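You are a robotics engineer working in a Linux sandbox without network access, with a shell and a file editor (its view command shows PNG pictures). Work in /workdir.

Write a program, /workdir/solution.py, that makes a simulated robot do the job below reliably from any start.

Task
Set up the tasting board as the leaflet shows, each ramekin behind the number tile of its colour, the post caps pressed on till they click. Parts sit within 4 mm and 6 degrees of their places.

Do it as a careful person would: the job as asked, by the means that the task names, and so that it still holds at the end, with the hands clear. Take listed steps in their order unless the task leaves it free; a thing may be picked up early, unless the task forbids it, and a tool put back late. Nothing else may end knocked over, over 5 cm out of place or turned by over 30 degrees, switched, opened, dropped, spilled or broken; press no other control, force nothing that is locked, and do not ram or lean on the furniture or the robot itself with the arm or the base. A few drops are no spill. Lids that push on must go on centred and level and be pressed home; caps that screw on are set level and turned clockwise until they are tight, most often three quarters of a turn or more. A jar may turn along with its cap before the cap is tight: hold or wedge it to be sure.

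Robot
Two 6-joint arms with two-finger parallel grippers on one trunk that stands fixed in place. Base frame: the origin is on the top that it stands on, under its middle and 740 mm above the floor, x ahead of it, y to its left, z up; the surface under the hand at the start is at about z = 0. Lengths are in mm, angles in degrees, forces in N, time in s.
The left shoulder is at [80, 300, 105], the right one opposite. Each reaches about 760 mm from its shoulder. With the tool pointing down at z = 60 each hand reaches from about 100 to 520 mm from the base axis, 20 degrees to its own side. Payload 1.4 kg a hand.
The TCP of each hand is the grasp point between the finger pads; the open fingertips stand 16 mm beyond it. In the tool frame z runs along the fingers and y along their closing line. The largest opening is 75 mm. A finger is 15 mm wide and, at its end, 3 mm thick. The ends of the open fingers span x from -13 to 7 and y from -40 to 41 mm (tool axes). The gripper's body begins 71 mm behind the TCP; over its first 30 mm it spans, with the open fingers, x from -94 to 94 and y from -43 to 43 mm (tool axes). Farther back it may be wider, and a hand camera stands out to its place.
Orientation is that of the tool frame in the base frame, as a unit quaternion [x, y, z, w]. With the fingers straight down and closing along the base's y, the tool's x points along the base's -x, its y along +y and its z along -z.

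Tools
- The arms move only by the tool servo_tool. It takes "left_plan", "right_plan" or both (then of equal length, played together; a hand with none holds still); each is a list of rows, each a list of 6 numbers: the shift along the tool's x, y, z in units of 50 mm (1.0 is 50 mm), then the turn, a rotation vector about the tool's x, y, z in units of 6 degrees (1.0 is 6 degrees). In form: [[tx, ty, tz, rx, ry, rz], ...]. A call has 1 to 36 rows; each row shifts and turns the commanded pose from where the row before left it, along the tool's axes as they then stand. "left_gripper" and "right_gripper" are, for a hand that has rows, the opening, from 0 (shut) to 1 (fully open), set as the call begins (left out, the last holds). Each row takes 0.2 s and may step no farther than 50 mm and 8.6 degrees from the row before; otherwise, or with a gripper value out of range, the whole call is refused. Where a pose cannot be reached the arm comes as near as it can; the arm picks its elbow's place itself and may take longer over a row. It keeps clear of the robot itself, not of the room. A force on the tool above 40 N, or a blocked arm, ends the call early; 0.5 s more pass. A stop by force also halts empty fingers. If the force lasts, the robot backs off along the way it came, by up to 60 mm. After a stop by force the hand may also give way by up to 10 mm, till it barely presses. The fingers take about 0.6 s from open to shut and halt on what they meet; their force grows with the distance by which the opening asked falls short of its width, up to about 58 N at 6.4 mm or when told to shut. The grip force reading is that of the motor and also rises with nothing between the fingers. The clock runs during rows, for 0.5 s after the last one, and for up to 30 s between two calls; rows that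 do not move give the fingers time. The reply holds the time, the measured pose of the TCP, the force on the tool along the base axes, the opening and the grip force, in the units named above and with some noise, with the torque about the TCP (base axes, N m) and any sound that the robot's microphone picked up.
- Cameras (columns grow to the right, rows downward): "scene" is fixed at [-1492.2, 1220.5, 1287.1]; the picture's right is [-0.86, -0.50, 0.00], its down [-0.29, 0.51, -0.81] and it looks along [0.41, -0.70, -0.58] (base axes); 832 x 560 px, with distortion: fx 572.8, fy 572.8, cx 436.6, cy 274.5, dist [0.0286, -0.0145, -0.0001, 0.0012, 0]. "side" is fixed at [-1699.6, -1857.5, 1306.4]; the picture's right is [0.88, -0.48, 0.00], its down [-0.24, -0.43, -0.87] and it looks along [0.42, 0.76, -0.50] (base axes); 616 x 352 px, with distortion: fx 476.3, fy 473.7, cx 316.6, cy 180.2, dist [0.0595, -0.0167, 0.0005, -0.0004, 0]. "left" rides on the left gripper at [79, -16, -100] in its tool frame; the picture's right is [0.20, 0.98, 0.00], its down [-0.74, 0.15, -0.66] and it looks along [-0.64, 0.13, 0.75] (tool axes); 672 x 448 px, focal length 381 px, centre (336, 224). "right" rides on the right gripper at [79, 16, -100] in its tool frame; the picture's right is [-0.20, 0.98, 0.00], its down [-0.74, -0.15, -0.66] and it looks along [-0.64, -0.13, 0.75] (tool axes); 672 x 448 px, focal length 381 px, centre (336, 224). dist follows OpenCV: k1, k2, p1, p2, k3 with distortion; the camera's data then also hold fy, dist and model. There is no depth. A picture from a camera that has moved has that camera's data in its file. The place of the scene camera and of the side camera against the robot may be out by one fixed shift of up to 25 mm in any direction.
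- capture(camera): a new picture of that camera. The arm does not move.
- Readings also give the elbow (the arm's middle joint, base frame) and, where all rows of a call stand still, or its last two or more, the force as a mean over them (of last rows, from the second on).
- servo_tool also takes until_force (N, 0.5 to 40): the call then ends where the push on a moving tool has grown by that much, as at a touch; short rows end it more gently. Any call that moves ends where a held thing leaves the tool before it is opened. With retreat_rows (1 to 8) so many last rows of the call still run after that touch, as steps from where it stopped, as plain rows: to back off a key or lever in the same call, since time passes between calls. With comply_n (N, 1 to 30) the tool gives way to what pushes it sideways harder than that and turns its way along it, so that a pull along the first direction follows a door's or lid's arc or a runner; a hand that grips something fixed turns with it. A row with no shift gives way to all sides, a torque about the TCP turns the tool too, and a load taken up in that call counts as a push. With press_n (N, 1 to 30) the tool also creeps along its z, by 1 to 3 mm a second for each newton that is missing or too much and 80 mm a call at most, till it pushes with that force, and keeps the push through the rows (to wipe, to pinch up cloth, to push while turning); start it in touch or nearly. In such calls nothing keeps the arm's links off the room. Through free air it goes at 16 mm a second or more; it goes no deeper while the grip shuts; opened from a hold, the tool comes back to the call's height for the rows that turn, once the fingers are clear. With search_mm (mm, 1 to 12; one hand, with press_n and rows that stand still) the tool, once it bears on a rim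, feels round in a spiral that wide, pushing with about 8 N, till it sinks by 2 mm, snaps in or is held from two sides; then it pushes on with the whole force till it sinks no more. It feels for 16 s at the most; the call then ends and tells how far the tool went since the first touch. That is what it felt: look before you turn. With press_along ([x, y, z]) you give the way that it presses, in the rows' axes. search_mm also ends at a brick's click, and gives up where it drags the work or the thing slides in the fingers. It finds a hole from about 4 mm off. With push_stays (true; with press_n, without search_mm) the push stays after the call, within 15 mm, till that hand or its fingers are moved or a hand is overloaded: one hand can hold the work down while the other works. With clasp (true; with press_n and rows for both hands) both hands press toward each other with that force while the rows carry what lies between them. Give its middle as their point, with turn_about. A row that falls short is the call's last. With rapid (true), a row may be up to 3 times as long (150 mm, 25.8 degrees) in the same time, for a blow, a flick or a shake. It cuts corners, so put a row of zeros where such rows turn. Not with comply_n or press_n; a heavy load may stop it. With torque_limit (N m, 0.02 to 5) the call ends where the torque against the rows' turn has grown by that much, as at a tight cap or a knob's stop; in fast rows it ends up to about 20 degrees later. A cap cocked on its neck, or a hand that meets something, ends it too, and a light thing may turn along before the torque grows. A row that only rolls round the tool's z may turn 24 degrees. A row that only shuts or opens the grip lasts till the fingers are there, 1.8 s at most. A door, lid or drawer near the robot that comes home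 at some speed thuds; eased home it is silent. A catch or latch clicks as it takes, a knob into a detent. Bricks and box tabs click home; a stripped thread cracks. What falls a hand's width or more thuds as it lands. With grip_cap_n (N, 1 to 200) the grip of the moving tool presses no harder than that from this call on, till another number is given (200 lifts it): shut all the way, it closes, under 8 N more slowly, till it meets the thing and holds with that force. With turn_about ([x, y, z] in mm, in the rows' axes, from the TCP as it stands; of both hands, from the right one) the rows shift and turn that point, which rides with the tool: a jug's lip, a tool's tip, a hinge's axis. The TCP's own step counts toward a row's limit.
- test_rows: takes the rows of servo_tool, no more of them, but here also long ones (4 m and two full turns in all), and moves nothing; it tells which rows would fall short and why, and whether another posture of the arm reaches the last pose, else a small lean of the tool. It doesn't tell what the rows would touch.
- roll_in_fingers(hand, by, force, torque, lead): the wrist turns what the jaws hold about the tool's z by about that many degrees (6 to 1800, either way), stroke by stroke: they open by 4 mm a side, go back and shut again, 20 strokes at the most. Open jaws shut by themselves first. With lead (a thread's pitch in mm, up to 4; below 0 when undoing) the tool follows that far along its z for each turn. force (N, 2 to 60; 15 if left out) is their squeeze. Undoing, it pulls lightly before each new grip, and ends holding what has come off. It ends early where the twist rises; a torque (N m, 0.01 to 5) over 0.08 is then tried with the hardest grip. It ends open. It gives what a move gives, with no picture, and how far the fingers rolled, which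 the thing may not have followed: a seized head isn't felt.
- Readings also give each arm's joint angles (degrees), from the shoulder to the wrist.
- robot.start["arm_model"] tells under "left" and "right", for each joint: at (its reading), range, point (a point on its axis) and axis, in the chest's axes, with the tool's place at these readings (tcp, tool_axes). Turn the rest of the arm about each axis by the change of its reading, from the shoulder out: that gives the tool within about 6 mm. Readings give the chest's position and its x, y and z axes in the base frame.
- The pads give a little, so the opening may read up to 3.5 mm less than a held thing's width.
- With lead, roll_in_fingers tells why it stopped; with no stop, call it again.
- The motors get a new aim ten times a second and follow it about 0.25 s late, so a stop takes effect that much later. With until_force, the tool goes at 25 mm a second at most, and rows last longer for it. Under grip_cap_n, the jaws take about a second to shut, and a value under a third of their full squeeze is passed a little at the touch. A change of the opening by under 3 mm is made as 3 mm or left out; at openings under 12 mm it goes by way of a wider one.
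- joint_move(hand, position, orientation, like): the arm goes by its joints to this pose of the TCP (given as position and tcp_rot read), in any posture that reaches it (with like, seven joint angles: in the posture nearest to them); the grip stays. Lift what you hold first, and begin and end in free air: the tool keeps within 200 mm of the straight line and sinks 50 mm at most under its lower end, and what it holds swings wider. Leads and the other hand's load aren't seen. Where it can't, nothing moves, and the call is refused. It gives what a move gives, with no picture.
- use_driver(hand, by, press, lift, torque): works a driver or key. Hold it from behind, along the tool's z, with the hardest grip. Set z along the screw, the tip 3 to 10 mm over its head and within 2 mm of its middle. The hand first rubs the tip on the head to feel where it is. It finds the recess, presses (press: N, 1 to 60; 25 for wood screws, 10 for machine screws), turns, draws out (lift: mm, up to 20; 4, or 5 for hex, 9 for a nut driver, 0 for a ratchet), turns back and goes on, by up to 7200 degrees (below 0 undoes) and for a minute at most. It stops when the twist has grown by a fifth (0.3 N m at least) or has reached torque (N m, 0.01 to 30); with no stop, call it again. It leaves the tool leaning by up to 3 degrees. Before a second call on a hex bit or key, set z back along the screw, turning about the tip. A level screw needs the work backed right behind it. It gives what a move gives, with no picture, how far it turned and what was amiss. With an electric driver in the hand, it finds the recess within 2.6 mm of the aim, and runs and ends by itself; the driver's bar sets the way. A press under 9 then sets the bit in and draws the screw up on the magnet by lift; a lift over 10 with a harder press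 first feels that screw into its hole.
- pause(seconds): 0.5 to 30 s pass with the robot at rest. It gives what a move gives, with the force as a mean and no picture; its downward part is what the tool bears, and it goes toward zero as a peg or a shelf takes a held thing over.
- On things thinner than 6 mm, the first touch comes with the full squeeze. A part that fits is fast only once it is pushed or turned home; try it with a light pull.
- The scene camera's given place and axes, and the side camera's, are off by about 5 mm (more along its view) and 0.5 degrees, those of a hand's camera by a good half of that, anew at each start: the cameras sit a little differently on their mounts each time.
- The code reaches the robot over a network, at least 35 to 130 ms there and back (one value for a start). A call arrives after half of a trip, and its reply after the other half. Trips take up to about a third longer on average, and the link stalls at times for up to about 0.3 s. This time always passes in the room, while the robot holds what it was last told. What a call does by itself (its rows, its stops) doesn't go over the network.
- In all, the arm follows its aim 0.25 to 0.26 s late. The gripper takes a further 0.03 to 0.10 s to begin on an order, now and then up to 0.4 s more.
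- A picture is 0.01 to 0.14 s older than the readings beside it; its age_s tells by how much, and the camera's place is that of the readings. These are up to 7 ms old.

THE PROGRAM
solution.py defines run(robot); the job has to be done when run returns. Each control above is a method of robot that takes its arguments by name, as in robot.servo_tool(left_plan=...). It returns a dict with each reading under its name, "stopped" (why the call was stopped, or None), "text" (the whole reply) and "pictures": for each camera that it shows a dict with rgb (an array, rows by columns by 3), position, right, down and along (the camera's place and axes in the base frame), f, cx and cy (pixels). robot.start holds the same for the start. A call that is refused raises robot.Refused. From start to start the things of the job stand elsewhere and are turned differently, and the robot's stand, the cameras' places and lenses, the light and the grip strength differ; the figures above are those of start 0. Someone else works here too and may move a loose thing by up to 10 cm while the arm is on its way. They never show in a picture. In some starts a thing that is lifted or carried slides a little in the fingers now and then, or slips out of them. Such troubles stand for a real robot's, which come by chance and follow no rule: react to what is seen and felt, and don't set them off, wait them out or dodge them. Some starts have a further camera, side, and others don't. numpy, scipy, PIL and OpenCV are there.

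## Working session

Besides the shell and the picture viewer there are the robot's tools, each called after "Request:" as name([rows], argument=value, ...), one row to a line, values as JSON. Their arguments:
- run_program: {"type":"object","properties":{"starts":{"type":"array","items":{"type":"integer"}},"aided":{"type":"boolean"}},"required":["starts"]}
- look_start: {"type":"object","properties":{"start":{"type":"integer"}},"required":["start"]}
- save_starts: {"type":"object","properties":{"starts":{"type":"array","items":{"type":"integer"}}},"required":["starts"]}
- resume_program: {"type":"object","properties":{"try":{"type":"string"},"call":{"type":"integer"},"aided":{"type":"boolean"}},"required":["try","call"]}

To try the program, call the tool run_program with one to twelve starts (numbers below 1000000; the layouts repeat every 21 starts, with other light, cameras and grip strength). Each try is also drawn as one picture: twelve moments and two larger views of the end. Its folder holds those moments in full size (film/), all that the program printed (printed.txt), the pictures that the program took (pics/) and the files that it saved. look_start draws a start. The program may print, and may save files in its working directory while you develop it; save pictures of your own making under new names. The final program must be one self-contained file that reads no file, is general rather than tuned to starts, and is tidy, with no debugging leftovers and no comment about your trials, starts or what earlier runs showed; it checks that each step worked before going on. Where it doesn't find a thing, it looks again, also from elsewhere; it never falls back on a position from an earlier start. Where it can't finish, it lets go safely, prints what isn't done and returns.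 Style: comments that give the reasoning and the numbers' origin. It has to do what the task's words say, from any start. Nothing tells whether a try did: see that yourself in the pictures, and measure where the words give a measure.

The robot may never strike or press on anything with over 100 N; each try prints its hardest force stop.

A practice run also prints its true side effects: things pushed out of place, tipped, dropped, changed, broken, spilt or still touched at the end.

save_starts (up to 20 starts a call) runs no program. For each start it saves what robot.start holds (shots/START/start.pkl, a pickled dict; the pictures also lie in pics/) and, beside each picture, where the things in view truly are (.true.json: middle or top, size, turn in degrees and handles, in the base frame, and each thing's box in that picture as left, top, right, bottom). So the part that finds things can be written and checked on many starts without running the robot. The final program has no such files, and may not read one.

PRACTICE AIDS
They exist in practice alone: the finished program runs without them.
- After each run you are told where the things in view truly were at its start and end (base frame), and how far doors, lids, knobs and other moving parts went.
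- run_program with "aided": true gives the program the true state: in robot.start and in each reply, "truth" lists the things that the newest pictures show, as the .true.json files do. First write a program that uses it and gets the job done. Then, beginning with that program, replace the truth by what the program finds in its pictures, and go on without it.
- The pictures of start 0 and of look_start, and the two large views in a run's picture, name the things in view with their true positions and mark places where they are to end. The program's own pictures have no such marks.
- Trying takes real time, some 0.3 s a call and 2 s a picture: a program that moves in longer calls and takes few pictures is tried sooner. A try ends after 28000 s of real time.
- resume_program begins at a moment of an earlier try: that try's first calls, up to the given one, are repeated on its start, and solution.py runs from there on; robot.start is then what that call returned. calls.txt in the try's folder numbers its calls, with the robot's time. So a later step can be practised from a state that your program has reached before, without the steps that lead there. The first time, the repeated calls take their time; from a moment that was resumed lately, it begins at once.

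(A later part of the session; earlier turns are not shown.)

```bash
cd /workdir && cat src/d_sight.py src/e_world.py
```

```text
from c_shapes import *


# ---------------------------------------------------------------- seeing

class View:
    """A hand camera's picture, reduced to its sharp edges, sorted by their direction."""

    BINS = 12

    def __init__(self, picture, hand):
        self.hand, self.rgb = hand, np.asarray(picture["rgb"])
        self.f, self.middle = picture["f"], np.array([picture["cx"], picture["cy"]])
        axes = np.column_stack([picture[k] for k in ("right", "down", "along")])
        self.told = pose(picture["position"], Rotation.from_matrix(axes).as_matrix())
        image = np.log(self.rgb.astype(np.float32) + 30)  # contrast then counts alike in light and shade
        fine, angle = self.slope(image, 0.8)
        broad = self.slope(image, 2.5)[0]
        y, x = np.mgrid[:fine.shape[0], :fine.shape[1]].astype(np.float32)
        dx, dy = np.cos(angle), np.sin(angle)
        before, after = (cv2.remap(fine, x + s * dx, y + s * dy, cv2.INTER_LINEAR) for s in (-1, 1))
        # Wood grain and shadows are soft, so their slope hardly grows at the finer scale. The
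        # picture's median slope stands for its noise.
        edge = (fine >= before) & (fine > after) & (fine > max(0.012, 2.5 * np.median(fine))) & (fine > 1.45 * broad)
        edge[:2] = edge[-2:] = edge[:, :2] = edge[:, -2:] = False
        shift = 0.5 * (before - after)[edge] / (before + after - 2 * fine)[edge]
        self.points = np.column_stack([x[edge] + shift * dx[edge], y[edge] + shift * dy[edge]])
        self.angles, self.pixels = angle[edge], np.argwhere(edge)
        self.cache = {}

    @staticmethod
    def slope(image, blur):
        """Strength and direction of the steepest change of colour."""
        image = cv2.GaussianBlur(image, (0, 0), blur)
        gx, gy = (cv2.Sobel(image, cv2.CV_32F, *d, scale=1 / 8) for d in ((1, 0), (0, 1)))
        xx, yy, xy = (cv2.transform(g, np.full((1, 3), 1 / 3)) for g in (gx * gx, gy * gy, gx * gy))
        return np.sqrt((xx + yy + np.hypot(xx - yy, 2 * xy)) / 2), np.arctan2(2 * xy, xx - yy) / 2

    def maps(self):
        """For each direction and pixel: the distance to the nearest such edge, and which it is."""
        if "maps" not in self.cache:
            gaps, nearest = [], []
            for b in range(self.BINS):
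                chosen = np.flatnonzero(np.abs(np.sin(self.angles - b * np.pi / self.BINS)) < 0.28)
                blank = np.ones(self.rgb.shape[:2], np.uint8)
                blank[tuple(self.pixels[chosen].T)] = 0
                gap, label = cv2.distanceTransformWithLabels(blank, cv2.DIST_L2, 3, labelType=cv2.DIST_LABEL_PIXEL)
                gaps.append(np.minimum(gap * 4, 255).astype(np.uint8))
                nearest.append(np.append(0, chosen).astype(np.uint16)[label])
            self.cache["maps"] = np.array(gaps), np.array(nearest)
        return self.cache["maps"]

    def covered(self, placed):
        """Which pixels the placed shapes (in the camera's frame) cover."""
        mask = np.zeros(self.rgb.shape[:2], np.uint8)
        for _, shape, T in placed:
            for piece in shape.pieces:
                X = apply(T, piece.corners)
                if (X[:, 2] > 10).all():
                    cv2.fillConvexPoly(mask, cv2.convexHull(self.project(X).round().astype(np.int32)), 1)
        return mask > 0

    def evidence(self, shape, seeds, shifts, reach):
        """How much better than by chance the shape's outline meets edges within reach pixels, for
        each pose (in the camera's frame) and each shift of it. What is hidden counts as nothing."""
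        if reach not in self.cache:
            near = (1 - self.maps()[0][:, ::2, ::2] / np.float32(4 * reach)).clip(0, None)
            gain = np.array([n - 0.8 * cv2.blur(n, (31, 31)) - 0.15 for n in near])
            gain[:, cv2.dilate(self.covered(self.hands).astype(np.uint8), np.ones((9, 9)))[::2, ::2] > 0] = 0
            gain[:, [0, -1]] = gain[:, :, [0, -1]] = 0
            self.cache[reach] = (100 * gain).astype(np.int8)
        gain, score = self.cache[reach], np.zeros((len(seeds), len(shifts)))
        centres = seeds[:, :3, :3] @ shape.centre + seeds[:, :3, 3]
        seen = (centres[:, 2] > 70) & self.inside(self.project(centres), -150 * (shape.radius + 80) / centres[:, 2])
        for batch in np.array_split(np.flatnonzero(seen), 1 + seen.sum() * len(shifts) // 5000):
            if len(batch):
                T = seeds[batch].astype(np.float32)
                marks = shape.glimpse(inv(T)[:, :3, 3], 48 if len(shifts) > 1 else 120)
                X = T[:, :3, :3] @ marks[..., :3].transpose(0, 2, 1) + T[:, :3, 3:]
                D = T[:, :3, :3] @ marks[..., 3:].transpose(0, 2, 1)
                run = D[:, :2] * X[:, 2:] - X[:, :2] * D[:, 2:]
                bins = np.round(np.arctan2(run[:, 0], -run[:, 1]) / np.pi * self.BINS).astype(np.int32) % self.BINS
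                x, y, z = (X[:, None, k] + shifts[:, k, None].astype(np.float32) for k in range(3))
                scale = np.float32(self.f / 2) / z.clip(20, None)
                u, v = ((c * scale + np.float32(m / 2 + 0.5)).clip(0, n - 1).astype(np.int32)
                        for c, m, n in zip((x, y), self.middle, gain.shape[:0:-1]))
                score[batch] = gain.ravel()[(bins[:, None] * gain.shape[1] + v) * gain.shape[2] + u].mean(2)
        worth = 300 / np.maximum(centres[:, 2], 300)  # far views tell less
        return score * worth[:, None] / 100, worth * self.inside(self.project(centres)) * seen

    def project(self, points):
        return points[..., :2] / np.maximum(points[..., 2:], 1) * self.f + self.middle

    def inside(self, uv, margin=3):
        h, w = self.rgb.shape[:2]
        return (uv[..., 0] > margin) & (uv[..., 0] < w - margin) & (uv[..., 1] > margin) & (uv[..., 1] < h - margin)

    def cells(self, uv, bins):
        h, w = self.rgb.shape[:2]
        return (bins * h + (uv[..., 1] + 0.5).astype(int).clip(0, h - 1)) * w + (uv[..., 0] + 0.5).astype(int).clip(0, w - 1)

    def place(self, T, points, directions):
        """Pixels, normals and direction bins of a shape's marks, with T its pose in the camera."""
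        X = apply(T, points)
        uv = self.project(X)
        normal = unit(self.project(X + 0.1 * directions @ T[:3, :3].T) - uv) @ np.array([[0, 1], [-1, 0]])
        return uv, normal, np.round(np.arctan2(normal[:, 1], normal[:, 0]) / np.pi * self.BINS).astype(int) % self.BINS

    def motion(self, T, points):
        """How those pixels move with a small motion of the shape in its own frame (N x 2 x 6)."""
        X = apply(T, points)
        rows = (T[None, :2, :3] - (X[:, :2] / X[:, 2:])[:, :, None] * T[2, :3]) * (self.f / X[:, 2])[:, None, None]
        return np.concatenate([rows, np.cross(points[:, None], rows)], 2)


class Match:
    """Fits one shape to a view's edges. T is its expected pose in the camera, spread the
    covariance of that pose in its own frame, others what may hide it (in the camera's frame)."""

    def __init__(self, view, shape, T, spread, others):
        self.view, self.shape, self.expected, self.others = view, shape, T, others
        self.spread = spread + np.diag([1e-4] * 3 + [1e-9] * 3)
        self.trust = np.linalg.inv(self.spread)
        self.sample(T)
        self.T, self.share, self.found, self.sought, self.surprise = T, 0.0, 0, self.votes.sum(), 0.0

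    def sample(self, T):
        eye = inv(T)[:3, 3]
        px = np.clip(self.view.f * self.shape.radius / np.linalg.norm(eye - self.shape.centre) / 18, 1.5, 4)
        points, directions, lines = self.shape.outline(eye, self.view.f, px)
        X = apply(T, points)
        keep = (X[:, 2] > 20) & self.view.inside(self.view.project(X))
        keep[keep] = ~self.others.hide(np.zeros(3), X[keep], 0.9)
        self.points, self.directions, self.lines = points[keep], directions[keep], lines[keep]
        self.count = len(self.points)
        self.votes = np.minimum(1, 20 / np.bincount(self.lines)[self.lines])  # long lines fit too easily

    def guesses(self, rng):
        """Likely poses to start from: random ones are weeded and bred at ever finer scales."""
        few = slice(None, None, max(1, self.count // 150))
        points = self.points[few]
        uv, normal, bins = self.view.place(self.expected, points, self.directions[few])
        root = np.linalg.cholesky(self.spread)
        moves = self.view.motion(self.expected, points) @ root
        blur = np.sqrt((np.einsum("ni,nij->nj", normal, moves) ** 2).sum(1).mean())
        if blur < 0.7:
            return [self.expected], 2.5
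        gaps, size = self.view.maps()[0].ravel(), 1.0
        tries = np.vstack([np.zeros(6), 1.2 * rng.standard_normal((int(np.clip(250 * blur, 500, 4000)), 6))])
        while True:
            reach = max(2.0, 0.8 * blur * size)
            gap = gaps[self.view.cells(uv + (tries @ moves.reshape(-1, 6).T).reshape(len(tries), -1, 2), bins)]
            score = (1 - gap / (4 * reach)).clip(0, None) @ self.votes[few] / self.votes[few].sum() - 0.003 * (tries ** 2).sum(1)
            best = tries[np.argsort(-score)[:max(25, len(tries) // 25)]]
            if blur * size < 1.5:
                break
            size *= 0.55
            tries = np.vstack([best, np.repeat(best, 24, 0) + 0.7 * size * rng.standard_normal((24 * len(best), 6))])
        chosen = []
        for x in best:
            if len(chosen) < 3 and all(np.sqrt(((moves @ (x - y)) ** 2).sum(1).mean()) > 2 for y in chosen):
                chosen.append(x)
        return [self.expected @ twist(root @ x) for x in chosen], 3.0 + 0.15 * blur

    def settle(self, T, reach):
        """Gauss-Newton steps towards the nearest edges, with a shrinking reach in pixels."""
        for step in range(7):
            if step in (0, 3):
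                self.sample(T)
            if self.count < 8:
                return None
            uv, normal, bins = self.view.place(T, self.points, self.directions)
            to = self.view.points[self.view.maps()[1].ravel()[self.view.cells(uv, bins)]] - uv
            miss = (to * normal).sum(1)
            scale = max(1.3, reach * 0.75 ** step)
            weight = (1 - (miss / scale) ** 2).clip(0, None) ** 2 * (np.linalg.norm(to, axis=1) < scale + 1.5)
            hit = (np.abs(miss) < 1) & (weight > 0)
            # Each mark is good to 0.4 px, but a whole line may be drawn 0.25 px off.
            weight /= 0.4 ** 2 + 0.25 ** 2 * np.bincount(self.lines, weight)[self.lines]
            J = np.einsum("ni,nij->nj", normal, self.view.motion(T, self.points))
            A, b, x = J.T @ (J * weight[:, None]), J.T @ (weight * miss), offset(self.expected, T)
            if step < 6:
                T = T @ twist(np.linalg.solve(A + self.trust, b - self.trust @ x))
        return dict(T=T, information=A, pull=b, found=self.votes @ hit, sought=self.votes.sum(),
                    share=self.votes @ hit / self.votes.sum(), surprise=x @ self.trust @ x,
                    marks=(uv, hit, miss, self.lines, self.points))

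    def run(self, rng):
        if self.count >= 8:
            starts, reach = self.guesses(rng)
            fits = [fit for fit in (self.settle(T, reach) for T in starts) if fit]
            if fits:
                self.__dict__.update(max(fits, key=lambda fit: fit["share"] - 0.004 * fit["surprise"]))
        return self
from d_sight import *
from b_arm import Arm
from copy import copy


# ---------------------------------------------------------------- knowing where everything is

def doubt(shift, tilt, spin, lift=None):
    """Covariance of a pose from standard deviations: sideways and upward in mm, turns in degrees."""
    return np.diag(np.square([shift, shift, shift if lift is None else lift, tilt * DEG, tilt * DEG, spin * DEG]))


def carried(spread, T):
    """A covariance as it is seen from the pose T."""
    return adjoint(inv(T)) @ spread @ adjoint(inv(T)).T


class Thing:
    """Something with a pose T relative to its parent (None for the table), refined by the filter."""

    def __init__(self, kind, T, parent=None):
        self.kind, self.T, self.parent, self.shape = kind, T, parent, SHAPES.get(kind)
        self.slots, self.colour, self.lost = None, None, False
        self.seat, self.misses = None, 0  # its final place once it is there; looks in a row that missed it

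    def line(self):
        """The thing itself and all that it rests on or hangs from."""
        return [self] + (self.parent.line() if isinstance(self.parent, Thing) else [])


class Hand:
    """The true pose of a tool: its joint readings plus errors that the filter learns. Each joint
    has an offset, a sag per N m of load, some backlash, and a remainder that changes as it moves;
    and the arm's foot, its parent, may sit a little shifted and tilted."""

    kind = "hand"
    SIGMAS = np.array([[0.6, 1.2, 1.5, 3.0, 1.6, 2.2], [0.08] * 6, [0.1] * 6, [0.08] * 6]) * DEG

    def __init__(self, world, arm):
        self.world, self.arm, self.name, self.chain = world, arm, arm.hand, arm.chain
        self.q, self.play, self.width = arm.q.copy(), np.zeros(6), arm.width
        self.now = self.factors(self.q)
        self.slots = world.grow(np.diag(self.SIGMAS.ravel() ** 2))
        world.errors[self.slots[12:18]] = -0.1 * DEG  # a link lags behind its motor
        foot = adjoint(pose(self.chain.base))
        self.parent = world.add(Thing("foot", np.eye(4)), foot @ doubt(12, 0.9, 0.1, 7) @ foot.T)

    def factors(self, q):
        load = self.chain.weight(q) - [0, 5, 5, 0, 0, 0]  # the usual load is part of the offset
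        return np.array([np.ones(6), load, self.play, np.ones(6)])

    def error(self, factors):
        return (self.world.errors[self.slots].reshape(4, 6) * factors).sum(0)

    def true(self):
        return self.q + self.error(self.now)

    def readings(self, path):
        """What the joints will read as they truly go through path."""
        out, at, play = [], self.true(), self.play
        for q in path:
            factors = self.factors(q - self.error(self.now))
            play = factors[2] = np.where(np.abs(q - at) > 0.02 * DEG, np.sign(q - at), play)
            out.append(np.where(np.abs(q - at) > 1e-6, q - self.error(factors), out[-1] if out else self.q))
            at = q
        return out

    def room(self, q):
        return self.chain.room(q - self.error(self.now))

    def fk(self, q):
        return self.parent.T @ self.chain.fk(q)

    def ik(self, T):
        return self.chain.ik(inv(self.parent.T) @ T)


class Eye:
    """A camera where it was for one picture: its hand as it then stood, and its mount."""

    kind = "eye"
    T = property(lambda self: self.camera.T)

    def __init__(self, hand, remainder):
        self.camera, self.slots, self.parent = hand.camera, hand.camera.slots, copy(hand)
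        self.parent.slots = np.append(hand.slots[:18], remainder)


class World:
    """One Kalman filter over both arms' errors, both cameras' mounts and the poses of all things."""

    def __init__(self, arms, start):
        self.P, self.errors, self.things, self.hands = np.zeros((0, 0)), np.zeros(0), [], {}
        self.rng = np.random.default_rng(1)
        self.spare = []
        self.remainders = [self.grow(np.zeros((6, 6))) for _ in range(24)]  # of the latest views
        for name, arm in arms.items():
            hand = self.hands[name] = Hand(self, arm)
            hand.mount = inv(arm.chain.fk(arm.q)) @ View(start["pictures"][name], name).told
            hand.camera = self.add(Thing("camera", hand.mount.copy(), hand), doubt(2.0, 0.25, 0.25, 3.2))
            # Whatever the errors are, the fingertips lie within some millimetres of their reading.
            self.measure(None, hand, arm.chain.fk(arm.q), np.diag([4.0 ** -2] * 3 + [0] * 3))

    def grow(self, spread):
        n, k = len(self.P), len(spread)
        self.P = np.block([[self.P, np.zeros((n, k))], [np.zeros((k, n)), spread]])
        self.errors = np.append(self.errors, np.zeros(k))
        return np.arange(n, n + k)

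    def add(self, thing, spread):
        thing.slots = self.spare.pop() if self.spare else self.grow(spread)
        self.reset(thing, spread)
        self.things.append(thing)
        return thing

    def remove(self, thing):
        self.things.remove(thing)
        self.spare.append(thing.slots)

    def reset(self, thing, spread):
        self.P[thing.slots], self.P[:, thing.slots] = 0, 0
        self.loosen(thing, spread)

    def loosen(self, thing, spread):
        self.P[np.ix_(thing.slots, thing.slots)] += spread

    def save(self):
        return self.P.copy(), self.errors.copy(), [(t, t.T) for t in self.things]

    def restore(self, saved):
        self.P, self.errors = saved[0].copy(), saved[1].copy()
        for thing, T in saved[2]:
            thing.T = T

    def all(self, kind):
        return [t for t in self.things if t.kind == kind]

    def where(self, thing):
        if thing is None:
            return np.eye(4)
        return thing.fk(thing.true()) if thing.kind == "hand" else self.where(thing.parent) @ thing.T

    def sensitivity(self, thing):
        """How the thing moves about the base's origin with each of the filter's unknowns."""
        if thing is None:
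            return np.zeros((6, len(self.P)))
        S = self.sensitivity(thing.parent)
        if thing.kind == "hand":
            screws = adjoint(thing.parent.T) @ thing.chain.screws(thing.true())
            S[:, thing.slots] = np.tile(screws, 4) * thing.now.ravel()
        else:
            S[:, thing.slots] = adjoint(self.where(thing))
        return S

    def between(self, frame, thing):
        """The thing's pose in that frame, and how it moves, in its own axes, with the unknowns."""
        T = self.where(thing)
        return inv(self.where(frame)) @ T, adjoint(inv(T)) @ (self.sensitivity(thing) - self.sensitivity(frame))

    def attach(self, thing, parent):
        """From now on the thing moves with that parent; where it is, and how surely, stays."""
        thing.T, H = self.between(parent, thing)
        thing.parent = parent
        self.P[thing.slots] = H @ self.P
        self.P[:, thing.slots] = self.P @ H.T

    def measure(self, frame, thing, T, information, pull=np.zeros(6)):
        """Takes in that the thing was found at T in that frame."""
        total = np.zeros(len(self.P))
        for _ in range(3):
            expected, H = self.between(frame, thing)
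            gain = self.P @ H.T @ np.linalg.inv(information @ H @ self.P @ H.T + np.eye(6))
            change = gain @ (information @ (offset(expected, T) + H @ total) + pull) - total
            self.errors += change
            for other in self.things:
                other.T = other.T @ twist(change[other.slots])
            total += change
            if np.abs(change).max() < 0.3:
                break
        self.P -= gain @ information @ (H @ self.P)
        self.P = (self.P + self.P.T) / 2

    def moved(self, hand, q):
        """New joint readings: backlash follows the motion, and the remainder is partly forgotten."""
        step = q - hand.q
        hand.play = (hand.play + step / (0.15 * DEG)).clip(-1, 1)
        keep = np.exp(-np.abs(step) / (8 * DEG) - np.abs(step).max() / (30 * DEG) - 0.02)
        slots = hand.slots[18:]
        self.errors[slots] *= keep
        self.P[slots] *= keep[:, None]
        self.P[:, slots] *= keep
        self.P[slots, slots] += (1 - keep ** 2) * Hand.SIGMAS[3] ** 2
        hand.q, hand.now = q.copy(), hand.factors(q)

    def placed(self, without=()):
        return [(t, t.shape, self.where(t)) for t in self.things
                if t.shape and t not in without and not any(u.lost for u in t.line())]

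    def load(self, hand):
        return next((t for t in self.things if t.shape and t.parent is hand), None)

    def other(self, hand):
        return next(h for h in self.hands.values() if h is not hand)

    def body(self, hand, q=None, width=None):
        """The shapes of a hand and its arm, at true joint angles q; the upper arm comes last."""
        q = hand.true() if q is None else q
        T, half = hand.fk(q), (hand.width if width is None else width) / 2
        return ([(hand, shapes[side], T @ pose(np.multiply.outer(half, [0, side, 0]))) for shapes in (FINGERS, SLIDES) for side in (-1, 1)]
                + [(hand, PALM, T), (hand.camera, CAMERA, T @ hand.camera.T)]
                + [(hand.parent, shape, hand.parent.T @ U) for shape, U in zip(LINKS, hand.chain.links(q))][::-1])

    def register(self, view):
        """Gives a new view a place of its own in the filter, so that it can be used later on."""
        hand = self.hands[view.hand]
        self.moved(hand, hand.chain.ik(view.told @ inv(hand.mount)))
        own, now = self.remainders.pop(0), hand.slots[18:]
        self.remainders.append(own)
        self.errors[own], self.P[own] = self.errors[now], self.P[now]
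        self.P[:, own] = self.P[:, now]
        view.eye = Eye(hand, own)
        back = inv(self.where(view.eye))
        view.hands = [(owner, shape, back @ T) for h in self.hands.values() for owner, shape, T in self.body(h)
                      if owner not in (hand.camera, hand.parent)]
        return view

    def shake(self, view):
        """Allows that the arm was bent by half a degree more at each joint when it took the view."""
        slots = np.append(view.eye.parent.slots[18:], self.hands[view.hand].slots[18:])
        self.P[np.ix_(slots, slots)] += np.tile(np.eye(6), (2, 2)) * (0.5 * DEG) ** 2

    def see_fingers(self, view):
        """The fingers show where the camera really sits on its hand."""
        hand = self.hands[view.hand]
        both = Shape([Piece(p.corners + [0, side * hand.width / 2, 0]) for side in (-1, 1) for p in FINGERS[side].pieces])
        T, H = self.between(hand.camera, hand)
        others = Solids([item for item in view.hands if item[1] in SLIDES.values()])
        match = Match(view, both, T, H @ self.P @ H.T + doubt(0.3, 0.1, 0.1), others).run(self.rng)
        if match.share > 0.5:
            self.measure(hand.camera, hand, match.T, match.information / 2, match.pull / 2)
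        return match

    def expect(self, view, thing, spread=0):
        """Readies a search for the thing in the view, where and as widely as the filter expects it."""
        T, H = self.between(view.eye, thing)
        back = inv(self.where(view.eye))
        others = Solids([(owner, shape, back @ U) for owner, shape, U in self.placed([thing])] + view.hands)
        return Match(view, thing.shape, T, H @ self.P @ H.T + spread, others)

    def accept(self, thing, match):
        trust = 0.02 if thing.kind == "leaflet" else 1  # its printed lines are easily mixed up
        self.measure(match.view.eye, thing, match.T, trust * match.information, trust * match.pull)

    def confirm(self, thing, views, most=5):
        """Fits the thing in the views that show most of it. Returns the marks found and sought."""
        counts = [self.expect(view, thing).count for view in views]
        found = sought = 0
        for k in np.argsort(counts)[::-1][:most]:
            match = self.expect(views[k], thing).run(self.rng)
            if match.count >= 20:
                found, sought = found + match.found, sought + match.sought
                if match.share > 0.5 and match.surprise < 25:
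                    self.accept(thing, match)
        return found, sought

    def sweep(self, shape, views, low, high, yaws, rest=np.eye(4), count=4):
        """The likeliest poses of a shape that rests anywhere between the corners low and high,
        turned anyhow within yaws: a coarse grid first, then ever finer tries round the best."""
        step, backs = 8, [inv(self.where(view.eye)) for view in views]
        taken = Solids(self.placed())
        arm = np.linalg.norm(apply(rest, shape.corners)[:, :2], axis=1).max()
        spin = np.arange(*yaws, min(0.4, 1.4 * step / arm)) if yaws[1] > yaws[0] else np.array(yaws[:1])
        seeds = np.stack(np.meshgrid(*[np.arange(a, b + 7 * step, 8 * step) for a, b in zip(low, high)], spin), -1).reshape(-1, 3)
        shifts = np.stack(np.meshgrid(*[np.arange(-3.5, 4) * step] * 2, [0]), -1).reshape(-1, 3)
        for reach in (12, 7, 4):
            T = pose(seeds * [1, 1, 0], turn(2, seeds[:, 2])) @ rest
            score, worth = 0, 1
            for view, back in zip(views, backs):
                more = view.evidence(shape, back @ T, shifts @ back[:3, :3].T, reach)
                score, worth = score + more[0], worth + more[1]
            score = score / np.sqrt(worth)[:, None]
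            best = np.argsort(-score.ravel())[:3000]
            tries, score = seeds[best // len(shifts)] + shifts[best % len(shifts)], score.ravel()[best]
            middles = pose(tries * [1, 1, 0], turn(2, tries[:, 2])) @ rest @ np.append(shape.centre, 1)
            peaks, free = [], (taken.gap(middles[:, :3]) > 0).all(0)
            while free.any() and len(peaks) < (count if reach == 4 else 8 * reach):
                peaks.append(free.argmax())
                free &= np.linalg.norm((tries - tries[peaks[-1]]) * [1, 1, arm], axis=1) > (30 if reach == 4 else reach)
            jitter = self.rng.standard_normal((40, 3)) * [1, 1, (len(spin) > 1) / arm] * reach / 3
            seeds, shifts = (tries[peaks, None] + jitter).reshape(-1, 3), np.zeros((1, 3))
        return [(flat(x, y, 0, yaw) @ rest, s) for (x, y, yaw), s in zip(tries[peaks], score[peaks])]

    def choose(self, thing, places, spread, views):
        """Tries the thing at each of the places, give or take spread (in level axes), and leaves it
        at the one that the views bear out best. Returns the marks found and sought there."""
        before, results = self.save(), []
        for T in places:
            self.restore(before)
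            thing.T = T
            self.reset(thing, carried(spread, pose(R=T[:3, :3])))
            found, sought = self.confirm(thing, views)
            results.append((found - 0.5 * sought, found, sought, self.save()))
        best = max(results, key=lambda result: result[0])
        self.restore(best[3])
        return best[1:3]
```

```bash
cd /workdir && cat src/f_plan.py src/g_scout.py
```

```text
from e_world import *
from scipy.sparse.csgraph import shortest_path


# ---------------------------------------------------------------- planning

def raised(T, by):
    return shifted(T, np.multiply.outer(by, [0, 0, 1.0]))


class Space:
    """The room that one arm has among the things, the robot's own body and the other arm."""

    LEVER = np.array([500, 500, 400, 260, 190, 100])  # about how far a radian of each joint moves the hand

    def __init__(self, world, hand, without=(), other=True, fence=True, extra=(), postures=()):
        self.world, self.hand, self.load = world, hand, world.load(hand)
        placed = world.placed([self.load, *without]) + list(extra)
        self.feet = feet = [(None, FOOT, h.parent.T @ pose(h.chain.base)) for h in world.hands.values()]
        self.solids = Solids(placed + feet + [(None, TRUNK, np.eye(4))])
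        self.solids.bar([[0, 0, 1, 0]])
        self.solids.bar(Solids([(t, t.shape, t.T) for t in world.all("leaflet") if t.lost]).planes)
        if other:  # the robot would swerve by itself if its arms came much nearer
            self.solids.bar(Solids(world.body(world.other(hand))).planes, 18)
        for q in postures:  # where the other arm is about to go
            self.solids.bar(Solids(world.body(world.other(hand), q)).planes, 22)
        if fence:  # away from the job's things, the neighbours' may stand; their jars are 75 mm tall
            self.solids.bar([[[-x, -y, 0, 45 - d], [0, 0, 1, -90]] for x, y, d in self.outline(placed + feet)])

    @staticmethod
    def outline(placed):
        """The lines round the piece of table that these things take up."""
        return ConvexHull(np.vstack([apply(T, shape.corners)[:, :2] for _, shape, T in placed])).equations

    def clearance(self, Q, width=None, reach=20):
        """Millimetres to spare in each posture. The fingers may come 3 mm nearer than the rest."""
        parts = self.world.body(self.hand, Q, width)[:-1]
        if self.load and width is None:
            parts.append((self.load, self.load.shape, self.hand.fk(Q) @ self.load.T))
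        spare = [3 * (shape not in FINGERS.values()) for _, shape, _ in parts]
        return np.min([self.solids.gaps(shape, T, reach + 3) - s for (_, shape, T), s in zip(parts, spare)], 0)

    def route(self, goal, height=0):
        """Postures to pass on the way to the goal, keeping 14 mm from everything except near the
        two ends, and by preference above that height. None if there is no way."""
        hand, rng = self.hand, self.world.rng
        ends = np.array([hand.true(), goal])
        tools, tight = hand.fk(ends), self.clearance(ends)

        def open_way(Q, margin):
            far = np.abs((Q[:, None] - ends) * self.LEVER).max(2)
            return self.clearance(Q, reach=margin) >= np.minimum(margin, (tight - 1 + 0.2 * far).min(1))

        nodes, verdicts = ends, {}
        for margin, count, scatter in ((14, 50, 1), (14, 150, 2), (8, 200, 2), (4, 300, 3)):
            more = [hand.ik(raised(tools, z)) for z in (15, 35, 70, 120)] + [ends - [0, a * DEG, 0, 0, 0, 0] for a in (5, 10, 20)]
            share = rng.uniform(-0.2, 1.2, (count, 1)).clip(0, 1)
            noise = rng.standard_normal((count, 6)) * [3, 6, 8, 8, 4, 4] * scatter - [0, 10, 0, 0, 0, 0]
            more = np.vstack(more + [ends[0] + share * (ends[1] - ends[0]) + noise * DEG])
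            more = more[hand.room(more) > 4]
            nodes = np.vstack([nodes, more[open_way(more, margin) & (hand.fk(more)[:, 2, 2] < -0.3)]])
            at = hand.fk(nodes)[:, :3, 3]
            low = (height - np.minimum.outer(at[:, 2], at[:, 2])).clip(0, None)
            cost = (30 + np.linalg.norm((nodes[:, None] - nodes) * self.LEVER, axis=2)
                    + low / 30 * np.linalg.norm(at[:, None, :2] - at[:, :2], axis=2))
            verdicts = {edge: True for edge, good in verdicts.items() if good}
            for _ in range(70):
                back, path = shortest_path(cost, "D", indices=1, return_predecessors=True)[1], [0]
                while path[-1] > 1 or len(path) == 1:
                    path.append(back[path[-1]])
                if path[-1] < 0:
                    break
                for i, j in zip(path, path[1:]):
                    if (i, j) not in verdicts:
                        steps = int(np.linalg.norm((nodes[i] - nodes[j]) * self.LEVER) / 8) + 2
                        verdicts[i, j] = open_way(np.linspace(nodes[i], nodes[j], steps), margin).all()
                    if not verdicts[i, j]:
                        cost[i, j] = cost[j, i] = 0
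                        break
                else:
                    return nodes[path[1:]]
        return None

    def fingers(self):
        """The hand's fingers in the frame of its camera."""
        back = inv(self.world.where(self.hand.camera))
        return Solids([(None, shape, back @ T) for _, shape, T in self.world.body(self.hand)[:4]])

    def vantages(self, target, near, far, floor, count=1500):
        """Random free postures in which the camera has the target in the part of its picture that
        the fingers leave open. The tool is no lower than the floor; the present posture comes first."""
        hand, rng = self.hand, self.world.rng
        self.solids.bar(Solids(self.feet).planes, 18)  # nearer than that, the robot may hold the arm back
        bearing = np.arctan2(*(target - hand.chain.base)[1::-1]) + rng.uniform(-1.6, 1.6, count)
        R = pointing(bearing, rng.uniform(-20, 55, count) * DEG, rng.normal(0, 0.25, count))
        ray = unit(rng.uniform([-0.6, -0.4, 1], [0.6, 0.2, 1], (count, 3))) * rng.uniform(near, far, (count, 1))
        keep = ~self.fingers().hide(np.zeros(3), ray, 9)
        Q = hand.ik(pose(target - (R @ apply(hand.camera.T, ray)[..., None])[..., 0], R)[keep])
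        Q = Q[(hand.room(Q) > 5) & (hand.fk(Q)[:, 2, 3] > floor)]
        return np.vstack([hand.true(), Q[self.clearance(Q) > 14]])


class Grip:
    """A way to hold a part: the fingers close level across that width, on the point at that height
    and shift from its middle, with the tool tipped by pitch towards the bearing."""

    def __init__(self, width, height, bearing, pitch, shift=0, cost=0):
        self.width, self.opening, self.name = width, width + 15, (width, height, bearing, pitch, shift)
        # The pads' last 16 mm do the holding, so the point lies 8 mm beyond the TCP.
        self.tool = pose([shift, 0, height], pointing(bearing * DEG, pitch * DEG)) @ pose([0, 0, -8])
        # A slight pitch shows the camera most; a grip off the middle lets a long part droop.
        self.cost = cost + 0.04 * abs(pitch - 12) + 0.015 * abs(shift)


# The fingertips reach up to 9.6 mm below the point that they hold, which sets the heights.
GRIPS = {"ramekin": [Grip(52.7, 22, 0, p) for p in range(0, 56, 6)],
         "post": [Grip(20, 42, 0, p) for p in range(0, 56, 6)],
         "rail": [Grip(24, 11.5, 0, p, x) for p in range(0, 37, 6) for x in range(-100, 101, 25)],
         "cap": [Grip(20.6, 11.8, 0, p) for p in range(-20, 46, 5)],
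         "spoon": [Grip(24, 114, 90, p) for p in range(0, 61, 5)] + [Grip(8, 87, 0, p) for p in range(0, 71, 5)],
         "tile": [Grip(40, 26, 90, p) for p in range(0, 46, 5)]}
# In how many turns about its upright axis a part looks the same; 0 for round ones.
TURNS = {"ramekin": 0, "post": 4, "rail": 2, "cap": 0, "spoon": 2, "tile": 1}


def backed(tool, top):
    """Where the fingertips have come off a part with that top, going up and back."""
    way = [0, 0, 1] - tool[..., :3, 2]
    return shifted(tool, way / way[..., 2:] * np.maximum(top + 28 - tool[..., 2, 3:], 20))


def stances(space, part, T, rise, grips):
    """For each grip, how awkward it is to hold the part at the pose T, to lift it by rise and to
    come and go with open fingers, and the tool's pose for it; the cost is inf where it can't be done."""
    hand, turns = space.hand, TURNS[part.kind] or 24
    tools = T @ pose(R=turn(2, np.arange(turns)[:, None] * 2 * np.pi / turns)) @ [grip.tool for grip in grips]
    away = backed(tools, apply(T, part.shape.corners)[:, 2].max())
    Q = hand.ik(np.array([tools, (tools + away) / 2, away, raised(tools, rise / 2), raised(tools, rise)]))
    room, gap = hand.room(Q).min(0), np.zeros(tools.shape[:2])
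    able = room > 5
    openings = np.broadcast_to([grip.opening for grip in grips], Q.shape[:-1])
    gap[able] = space.clearance(Q[:, able].reshape(-1, 6), openings[:, able].ravel(), 8).reshape(5, -1).min(0)
    # An unbent wrist keeps its joints apart in what they do, and the hand out of the way.
    bent = 0.3 * np.abs(Q[0, ..., 5]) + np.abs(Q[0, ..., 4] - np.pi / 2)
    cost = np.where(able & (gap > 1), 0.1 * (14 - room).clip(0, None) + 0.3 * (8 - gap).clip(0, None) + bent, np.inf)
    return cost.min(0) + [grip.cost / 2 for grip in grips], tools[cost.argmin(0), np.arange(len(grips))]
from f_plan import *
from scipy.optimize import linear_sum_assignment


# ---------------------------------------------------------------- moving about and looking

class Trouble(Exception):
    """A step did not go as planned."""


class Scout:
    """Moves the arms through free air and keeps the world's picture up to date."""

    # Where things are looked for: as far as the arms reach over the table.
    REGION = np.array([[80, -550], [750, 580]])
    # The share of its outline that a thing must show to count as found; small round ones fit more easily.
    SURE = {"board": 0.6, "leaflet": 0.5, "ramekin": 0.62, "cap": 0.85, "rail": 0.8, "tile stand": 0.77}

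    def __init__(self, robot):
        self.robot = robot
        self.world = World({name: Arm(robot, name) for name in HANDS}, robot.start)
        self.hands = list(self.world.hands.values())
        self.views = []

    def play(self, hand, action, *args, **more):
        """Runs one of the arm's actions and takes in the new readings."""
        try:
            getattr(hand.arm, action)(*args, **more)
        except self.robot.Refused as refusal:
            hand.arm.stopped = str(refusal)
        hand.width = hand.arm.width
        self.world.moved(hand, hand.arm.q)
        if hand.arm.stopped and hand.arm.stopped != "out of reach":
            raise Trouble(f"the {hand.name} arm stopped: {hand.arm.stopped}")

    def move(self, hand, path, **more):
        """Takes the true joint angles through path."""
        if not (hand.room(np.array(path)) > 0).all():
            raise Trouble(f"the {hand.name} arm can't reach")
        self.play(hand, "follow", hand.readings(path), **more)

    def slide(self, hand, tool, **more):
        """Takes the tool to that pose along a straight line."""
        start = self.world.where(hand)
        step = offset(start, tool)
        count = int(np.linalg.norm(step[:3]) / 15) + 1
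        self.move(hand, [hand.ik(start @ twist(step * (k + 1) / count)) for k in range(count)], **more)

    def travel(self, hand, goal, height=0, also=(), opening=None):
        """Goes round whatever is in the way, and sets the fingers to the opening. The other arm
        makes room if it has to, also for the further postures in also."""
        world, other = self.world, self.world.other(hand)
        wanted = np.array([goal, *also])
        if not (hand.room(wanted) > 0).all():
            raise Trouble(f"the {hand.name} arm can't reach")
        with_other, without = (Space(world, hand, other=k, fence=False).clearance(wanted, opening) for k in (True, False))
        crowded = with_other < without.clip(None, 10)
        path = None if crowded.any() else Space(world, hand).route(goal, height)
        if path is None and not world.load(other):
            alone = Space(world, hand, other=False).route(goal, height)
            if alone is not None:
                self.make_room(other, np.vstack([np.linspace(a, b, 4) for a, b in zip([hand.true(), *alone], alone)] + [wanted]))
                path = Space(world, hand).route(goal, height)
        if path is None:
            raise Trouble(f"the {hand.name} arm finds no way")
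        self.move(hand, np.repeat(path, 2, 0)[:-1])  # a short rest at each corner, so that it isn't cut
        if opening and abs(hand.width - opening) > 2:
            self.play(hand, "grip", opening)

    def make_room(self, hand, postures=()):
        """Draws an arm back over its own foot, clear of the other arm in all those postures."""
        world = self.world
        space, side = Space(world, hand, postures=postures), np.sign(hand.chain.base[1])
        Q = np.array([hand.ik(pose(hand.chain.base + turn(2, side * a * DEG) @ [r, 0, z], pointing(side * a * DEG, 18 * DEG)))
                      for a in (0, -20, 15, -40, 30, 50) for r in (240, 195) for z in (190, 160)])
        for q in Q[(hand.room(Q) > 4) & (space.clearance(Q) > 13)][:3]:
            path = Space(world, hand).route(q, 150)
            if path is not None:
                return self.move(hand, np.repeat(path, 2, 0)[:-1])
        raise Trouble(f"the {hand.name} arm can't make room")

    def snap(self, hand):
        return self.world.register(View(self.robot.capture(camera=hand.name)["pictures"][hand.name], hand.name))

    def look(self, hand):
        """Takes a picture and fits all that it shows, large things first, as they tell where the
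        camera is. Returns each thing's match."""
        world, view = self.world, self.snap(hand)
        for old in self.views[:-2]:
            old.cache.clear()
        self.views = self.views[-19:] + [view]
        back = inv(world.where(view.eye))
        near = []
        for thing, shape, T in world.placed(world.all("leaflet")):
            centre = apply(back @ T, shape.centre)
            if -shape.radius < centre[2] < 420 + shape.radius and np.hypot(*centre[:2]) < centre[2] + 1.5 * shape.radius:
                near.append((world.expect(view, thing).votes.sum() * (0.1 if thing.line()[-1].parent else 1), thing))
        near = [thing for size, thing in sorted(near, key=lambda item: -item[0]) if size > 1]
        for thing in near:  # nothing is known for good, least of all what has play in its seat
            world.reset(thing, PLAY[thing.kind]) if thing.seat else world.loosen(thing, 1e-4 * self.slack(thing))
        before, tries = world.save(), []
        for shaken in (False, True):  # if things aren't where they should be, it may be the camera that isn't
            if shaken:
                world.restore(before)
                world.shake(view)
            matches = {thing: self.track(view, thing) for thing in near}
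            odd = sum(m.sought > 30 and (m.strayed or not m.good) for m in matches.values())
            tries.append((sum(m.found for m in matches.values()) - 15 * odd - 20 * shaken, matches, world.save()))
            if not odd:
                break
        _, matches, after = max(tries, key=lambda item: item[0])
        world.restore(after)
        for thing, match in matches.items():
            if match.sought > 20:
                thing.misses = 0 if match.good else thing.misses + (match.share < 0.45)
        return matches

    def slack(self, thing):
        """How far a thing may have gone unnoticed: slid in the fingers, shaken in its seat or nudged."""
        if isinstance(thing.parent, Hand):
            return carried(np.diag(np.square([3, 0.2, 3, 0.01, 0.1, 0.01])), thing.T)
        spin = thing.kind not in ("ramekin", "cap") or thing.T[2, 2] < 0.9
        return carried(doubt(0.8, 2, 3 * spin, 0.8) if thing.parent else doubt(4, 0.05, 2 * spin, 0.05), pose(R=thing.T[:3, :3]))

    def track(self, view, thing):
        """Fits a thing where it is expected, or else near there."""
        world = self.world
        match, strayed = world.expect(view, thing).run(world.rng), False
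        if match.sought > 12 and (match.share < 0.7 or match.surprise > 12):
            wide = world.expect(view, thing, self.slack(thing)).run(world.rng)
            better = wide.found > match.found + 0.12 * wide.sought + 3 or match.surprise > 20
            if better and wide.share > 0.62 and wide.surprise < 20 and wide.found > 25:
                world.loosen(thing, self.slack(thing))
                match, strayed = wide, True
        match.strayed = strayed
        match.good = match.share > 0.5 and match.found > 10 and match.surprise < 25
        if match.good:
            world.accept(thing, match)
        return match

    def peer(self, target, worth, near, far, hands, floor=0, postures=()):
        """Looks at the target from the posture that is worth most. worth(camera, visible) rates a
        camera pose, where visible(points) tells which of them it would show."""
        world, choices = self.world, []
        for hand in hands:
            space = Space(world, hand, postures=postures)
            Q = space.vantages(target, near, far, floor)[:80]
            solids, own = Solids(world.placed() + world.body(world.other(hand))), space.fingers()
            for q, camera in zip(Q, hand.fk(Q) @ hand.camera.T):
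                def visible(points):
                    X = apply(inv(camera), points)
                    seen = self.views[-1].inside(self.views[-1].project(X), 20) & (X[:, 2] > 60)
                    seen[seen] = ~(own.hide(np.zeros(3), X[seen], 4) | solids.hide(camera[:3, 3], points[seen], -0.7))
                    return seen
                way = np.linalg.norm((q - hand.true()) * Space.LEVER)
                choices.append((worth(camera, visible) * (1 - way / 8000), hand, q))
        for value, hand, q in sorted(choices, key=lambda choice: -choice[0])[:3]:
            path = Space(world, hand).route(q, 150) if value > 0 else None
            if path is not None:
                self.move(hand, np.repeat(path, 2, 0)[:-1])
                return self.look(hand)
        return None

    def idle(self):
        return [hand for hand in self.hands if not self.world.load(hand)]

    def unseen(self, points, views):
        """Which of the points none of the views shows from near enough."""
        solids, left = Solids(self.world.placed()), np.ones(len(points), bool)
        for view in views:
            camera = self.world.where(view.eye)
            X = apply(inv(camera), points)
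            left &= ~(view.inside(view.project(X), 25) & (X[:, 2] > 60) & (X[:, 2] < 420)
                      & ~Solids(view.hands).hide(np.zeros(3), X, 6) & ~solids.hide(camera[:3, 3], points, 0))
        return left

    def locate(self, thing, views, region, yaws, rests):
        """Searches the views for a thing, along with what it holds, in each of the ways it may rest."""
        world, own = self.world, thing.shape
        thing.lost = True
        held = [Piece(apply(world.between(thing, t)[0], p.corners), p.smooth) for t in world.things if thing in t.line()[1:]
                for p in (STEM if t.kind == "spoon" else t.shape).pieces]
        thing.shape = Shape(own.pieces + held, own.rims) if held else own
        before, places = world.save(), []
        for rest in rests:
            round_ = thing.kind in ("ramekin", "cap") and abs(rest[2, 2]) > 0.9
            places += [T for T, _ in world.sweep(thing.shape, views, *region, [0, 0] if round_ else yaws, rest)]
        spread = doubt(4, 0.05, 2 * (not round_), 0.1) if len(rests) == 1 else doubt(4, 1.5, 3, 1)
        found, sought = world.choose(thing, places, spread, views) if places else (0, 0)
        thing.shape, guess = own, thing.T
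        thing.lost = found < max(25, self.SURE.get(thing.kind, 0.7) * sought)
        if thing.lost:
            world.restore(before)
        return guess, found / max(sought, 25)

    def find(self, thing, views, region, yaws, rests=(np.eye(4),)):
        """Locates a thing, and looks from elsewhere for as long as it isn't sure of it."""
        grid = np.stack(np.meshgrid(*[np.arange(a, b, 25) for a, b in region.T], [28]), -1).reshape(-1, 3)
        grid = grid[(Solids(self.world.placed([thing])).gap(grid) > 0).all(0)]
        views, thing.lost = list(views), True
        for attempt in range(9):
            guess, share = self.locate(thing, views, region, yaws, rests) if views else (None, 0)
            if not thing.lost:
                return views
            points = grid[self.unseen(grid, views)]
            if share > 0.5 and (attempt % 2 == 0 or not len(points)):
                points = apply(guess, thing.shape.skin[1][:, :3]) + [0, 0, 2]
            elif not len(points):
                points = grid
            about = self.world.rng.choice(points) if views else points.mean(0)
            self.show(points, points[np.linalg.norm(points - about, axis=1) < 130].mean(0), views)
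        raise Trouble(f"the {thing.kind} can't be found")

    def show(self, points, target, views):
        """Adds a view of the target that shows many of the points from near by."""
        def worth(camera, visible):
            return visible(points) @ (1 / np.linalg.norm(points - camera[:3, 3], axis=1).clip(250, None) ** 2)

        # What hasn't been found yet may stand anywhere, so the hand stays above the tallest thing.
        if self.peer(target, worth, 200, 400, self.idle(), 160) is not None:
            views.append(self.views[-1])

    def inspect(self, thing, looks=2):
        """Looks at a thing from near by, and from another side if that leaves doubt. Returns the
        largest share of its outline that was seen."""
        world, best, eyes = self.world, 0, []
        points = apply(world.where(thing), thing.shape.surface)
        points = points[world.rng.permutation(len(points))[:40]]
        middle = points.mean(0)

        def worth(camera, visible):
            ray = camera[:3, 3] - middle
            fresh = min([1] + [np.linalg.norm(unit(ray) - unit(eye - middle)) for eye in eyes])
            return fresh * visible(points).mean() / max(200, np.linalg.norm(ray))

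        while len(eyes) < looks and best < 0.6:
            match = (self.peer(middle, worth, 150, 330, self.idle()) or {}).get(thing)
            best = max(best, match.found / max(match.sought, 20) if match else 0)
            eyes.append(world.where(self.views[-1].eye)[:3, 3])
        return best

    def survey(self):
        """Looks the table over from high up and finds all the things of the job."""
        world, views = self.world, []
        for hand in self.hands:
            world.see_fingers(world.register(View(self.robot.start["pictures"][hand.name], hand.name)))
        for hand in self.hands:  # straight up above all that is on the table; that high, the tool has to tip
            T = world.where(hand)
            out = turn(2, np.arctan2(*(T[:3, 3] - hand.chain.base)[1::-1]))
            self.slide(hand, pose([*T[:2, 3], 165], out @ turn(1, -8 * DEG) @ out.T @ T[:3, :3]))
            self.move(hand, [hand.ik(pose(hand.chain.base + [240, 0, 195], pointing(0, 15 * DEG)))])
            self.play(hand, "grip", 3)
        for hand in self.hands:
            side = np.sign(hand.chain.base[1])
            for x, y, z, yaw, pitch in SURVEY:
                self.move(hand, [hand.chain.ik(pose([x, side * y, z], pointing(side * yaw * DEG, pitch * DEG))) + hand.error(hand.now)])
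                views.append(self.snap(hand))
            world.see_fingers(views[-3])
        self.views = views[:]
        self.take_stock(views)

    def take_stock(self, views):
        world = self.world
        # The board ties the two arms together. Until it has, each arm's views are searched apart.
        facing = np.radians([-135, -45])  # its slots are towards the robot
        self.board = world.add(Thing("board", np.eye(4)), doubt(25, 0.05, 4, 0.1))
        self.board.lost = True
        places = [T for name in HANDS for T, _ in world.sweep(self.board.shape, [v for v in views if v.hand == name],
                                                              (200, -300), (650, 300), facing, count=2)]
        found, sought = world.choose(self.board, places, doubt(25, 0.05, 4, 0.1), views)
        self.board.lost = False
        if found < 0.55 * sought:
            raise Trouble("the board can't be found")
        world.confirm(self.board, views, len(views))
        behind = apply(self.board.T, [0, 100, 0])[:2] + [[-60, -110], [60, 110]]
        leaflet = world.add(Thing("leaflet", self.board.T @ pose([0, 72, 0])), doubt(10, 0.05, 3, 0.1))
        views = self.find(leaflet, views, behind, heading(self.board.T) + np.radians([-15, 15]))
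        for kind in ("rail", "tile stand", "post stand", "spoon stand") + ("ramekin",) * 4 + ("cap",) * 2:
            thing = world.add(Thing(kind, np.eye(4)), doubt(4, 0.05, 2, 0.1))
            for seat in SEATS.get(kind.removesuffix(" stand"), []) * kind.endswith(" stand"):
                world.add(Thing(kind.split()[0], seat, thing), doubt(0.4, 3 if kind == "spoon stand" else 0.7, 1.5, 0.2))
            views = self.find(thing, views, self.REGION, [-np.pi, 0])
        for spoon in world.all("spoon"):
            world.choose(spoon, [spoon.T @ flat(0, 0, 0, a * DEG) for a in (0, 45, 90, -45)], doubt(0.4, 3, 15, 0.2), views)
        for kind in ("ramekin", "tile"):
            self.tell_colours(world.all(kind), views)

    def tint(self, thing, views):
        """How much greener and bluer than red the sides of the thing look (log ratios)."""
        world, pixels = self.world, [(1, 1, 1)]
        points = thing.shape.pieces[-1].skin(3)
        points = points[(points[:, 2] > 12) & (points[:, 2] < 30)]
        for view in views:
            back = inv(world.where(view.eye))
            T = back @ world.where(thing)
            X = apply(T, points[~thing.shape.solid.hide(inv(T)[:3, 3], points, -0.5)])
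            X = X[view.inside(view.project(X)) & (X[:, 2] > 30)]
            others = Solids([(owner, shape, back @ U) for owner, shape, U in world.placed([thing])] + view.hands)
            u, v = view.project(X[~others.hide(np.zeros(3), X, 2)]).round().astype(int).T
            pixels += list(view.rgb[v, u])
        pixels = np.log(np.array(pixels) + 8.0)
        return np.median(pixels[:, 1:] - pixels[:, :1], 0)

    def tell_colours(self, things, views):
        """Gives each of four things the column of its colour. Taking off the mean of the four
        takes off the camera's colour cast."""
        tints = np.array([self.tint(thing, views) for thing in things])
        unlike = (((tints - tints.mean(0))[:, None] - (TINTS - TINTS.mean(0))) ** 2).sum(2)
        for k, column in zip(*linear_sum_assignment(unlike)):
            things[k].colour = int(column)


# How far a part may have wobbled in its seat on the board since it was last seen.
PLAY = {"ramekin": doubt(0.3, 0.1, 0, 0.05), "post": doubt(0.1, 0.5, 0.5, 0.05), "rail": doubt(0.7, 0.05, 0.2, 0.05),
        "cap": doubt(0.7, 0.3, 0, 0.05), "spoon": doubt(0.2, 0.7, 1, 0.05), "tile": doubt(0.2, 1, 0.3, 0.05)}
# The left tool's place, bearing and pitch for a first look at the table; the right one mirrors them.
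SURVEY = ((300, 200, 200, -35, 22), (300, 120, 190, -5, 15), (230, 130, 170, -75, 5),
          (205, 260, 170, -15, 10), (250, 380, 180, 30, 12), (290, 310, 200, 0, 22))
# The leaflet has red with tile 1 on the left, then yellow with 2, green with 3 and blue with 4.
TINTS = np.array([[-1.1, -1.2], [-0.3, -1.3], [0.2, -0.3], [0.1, 0.6]])
```

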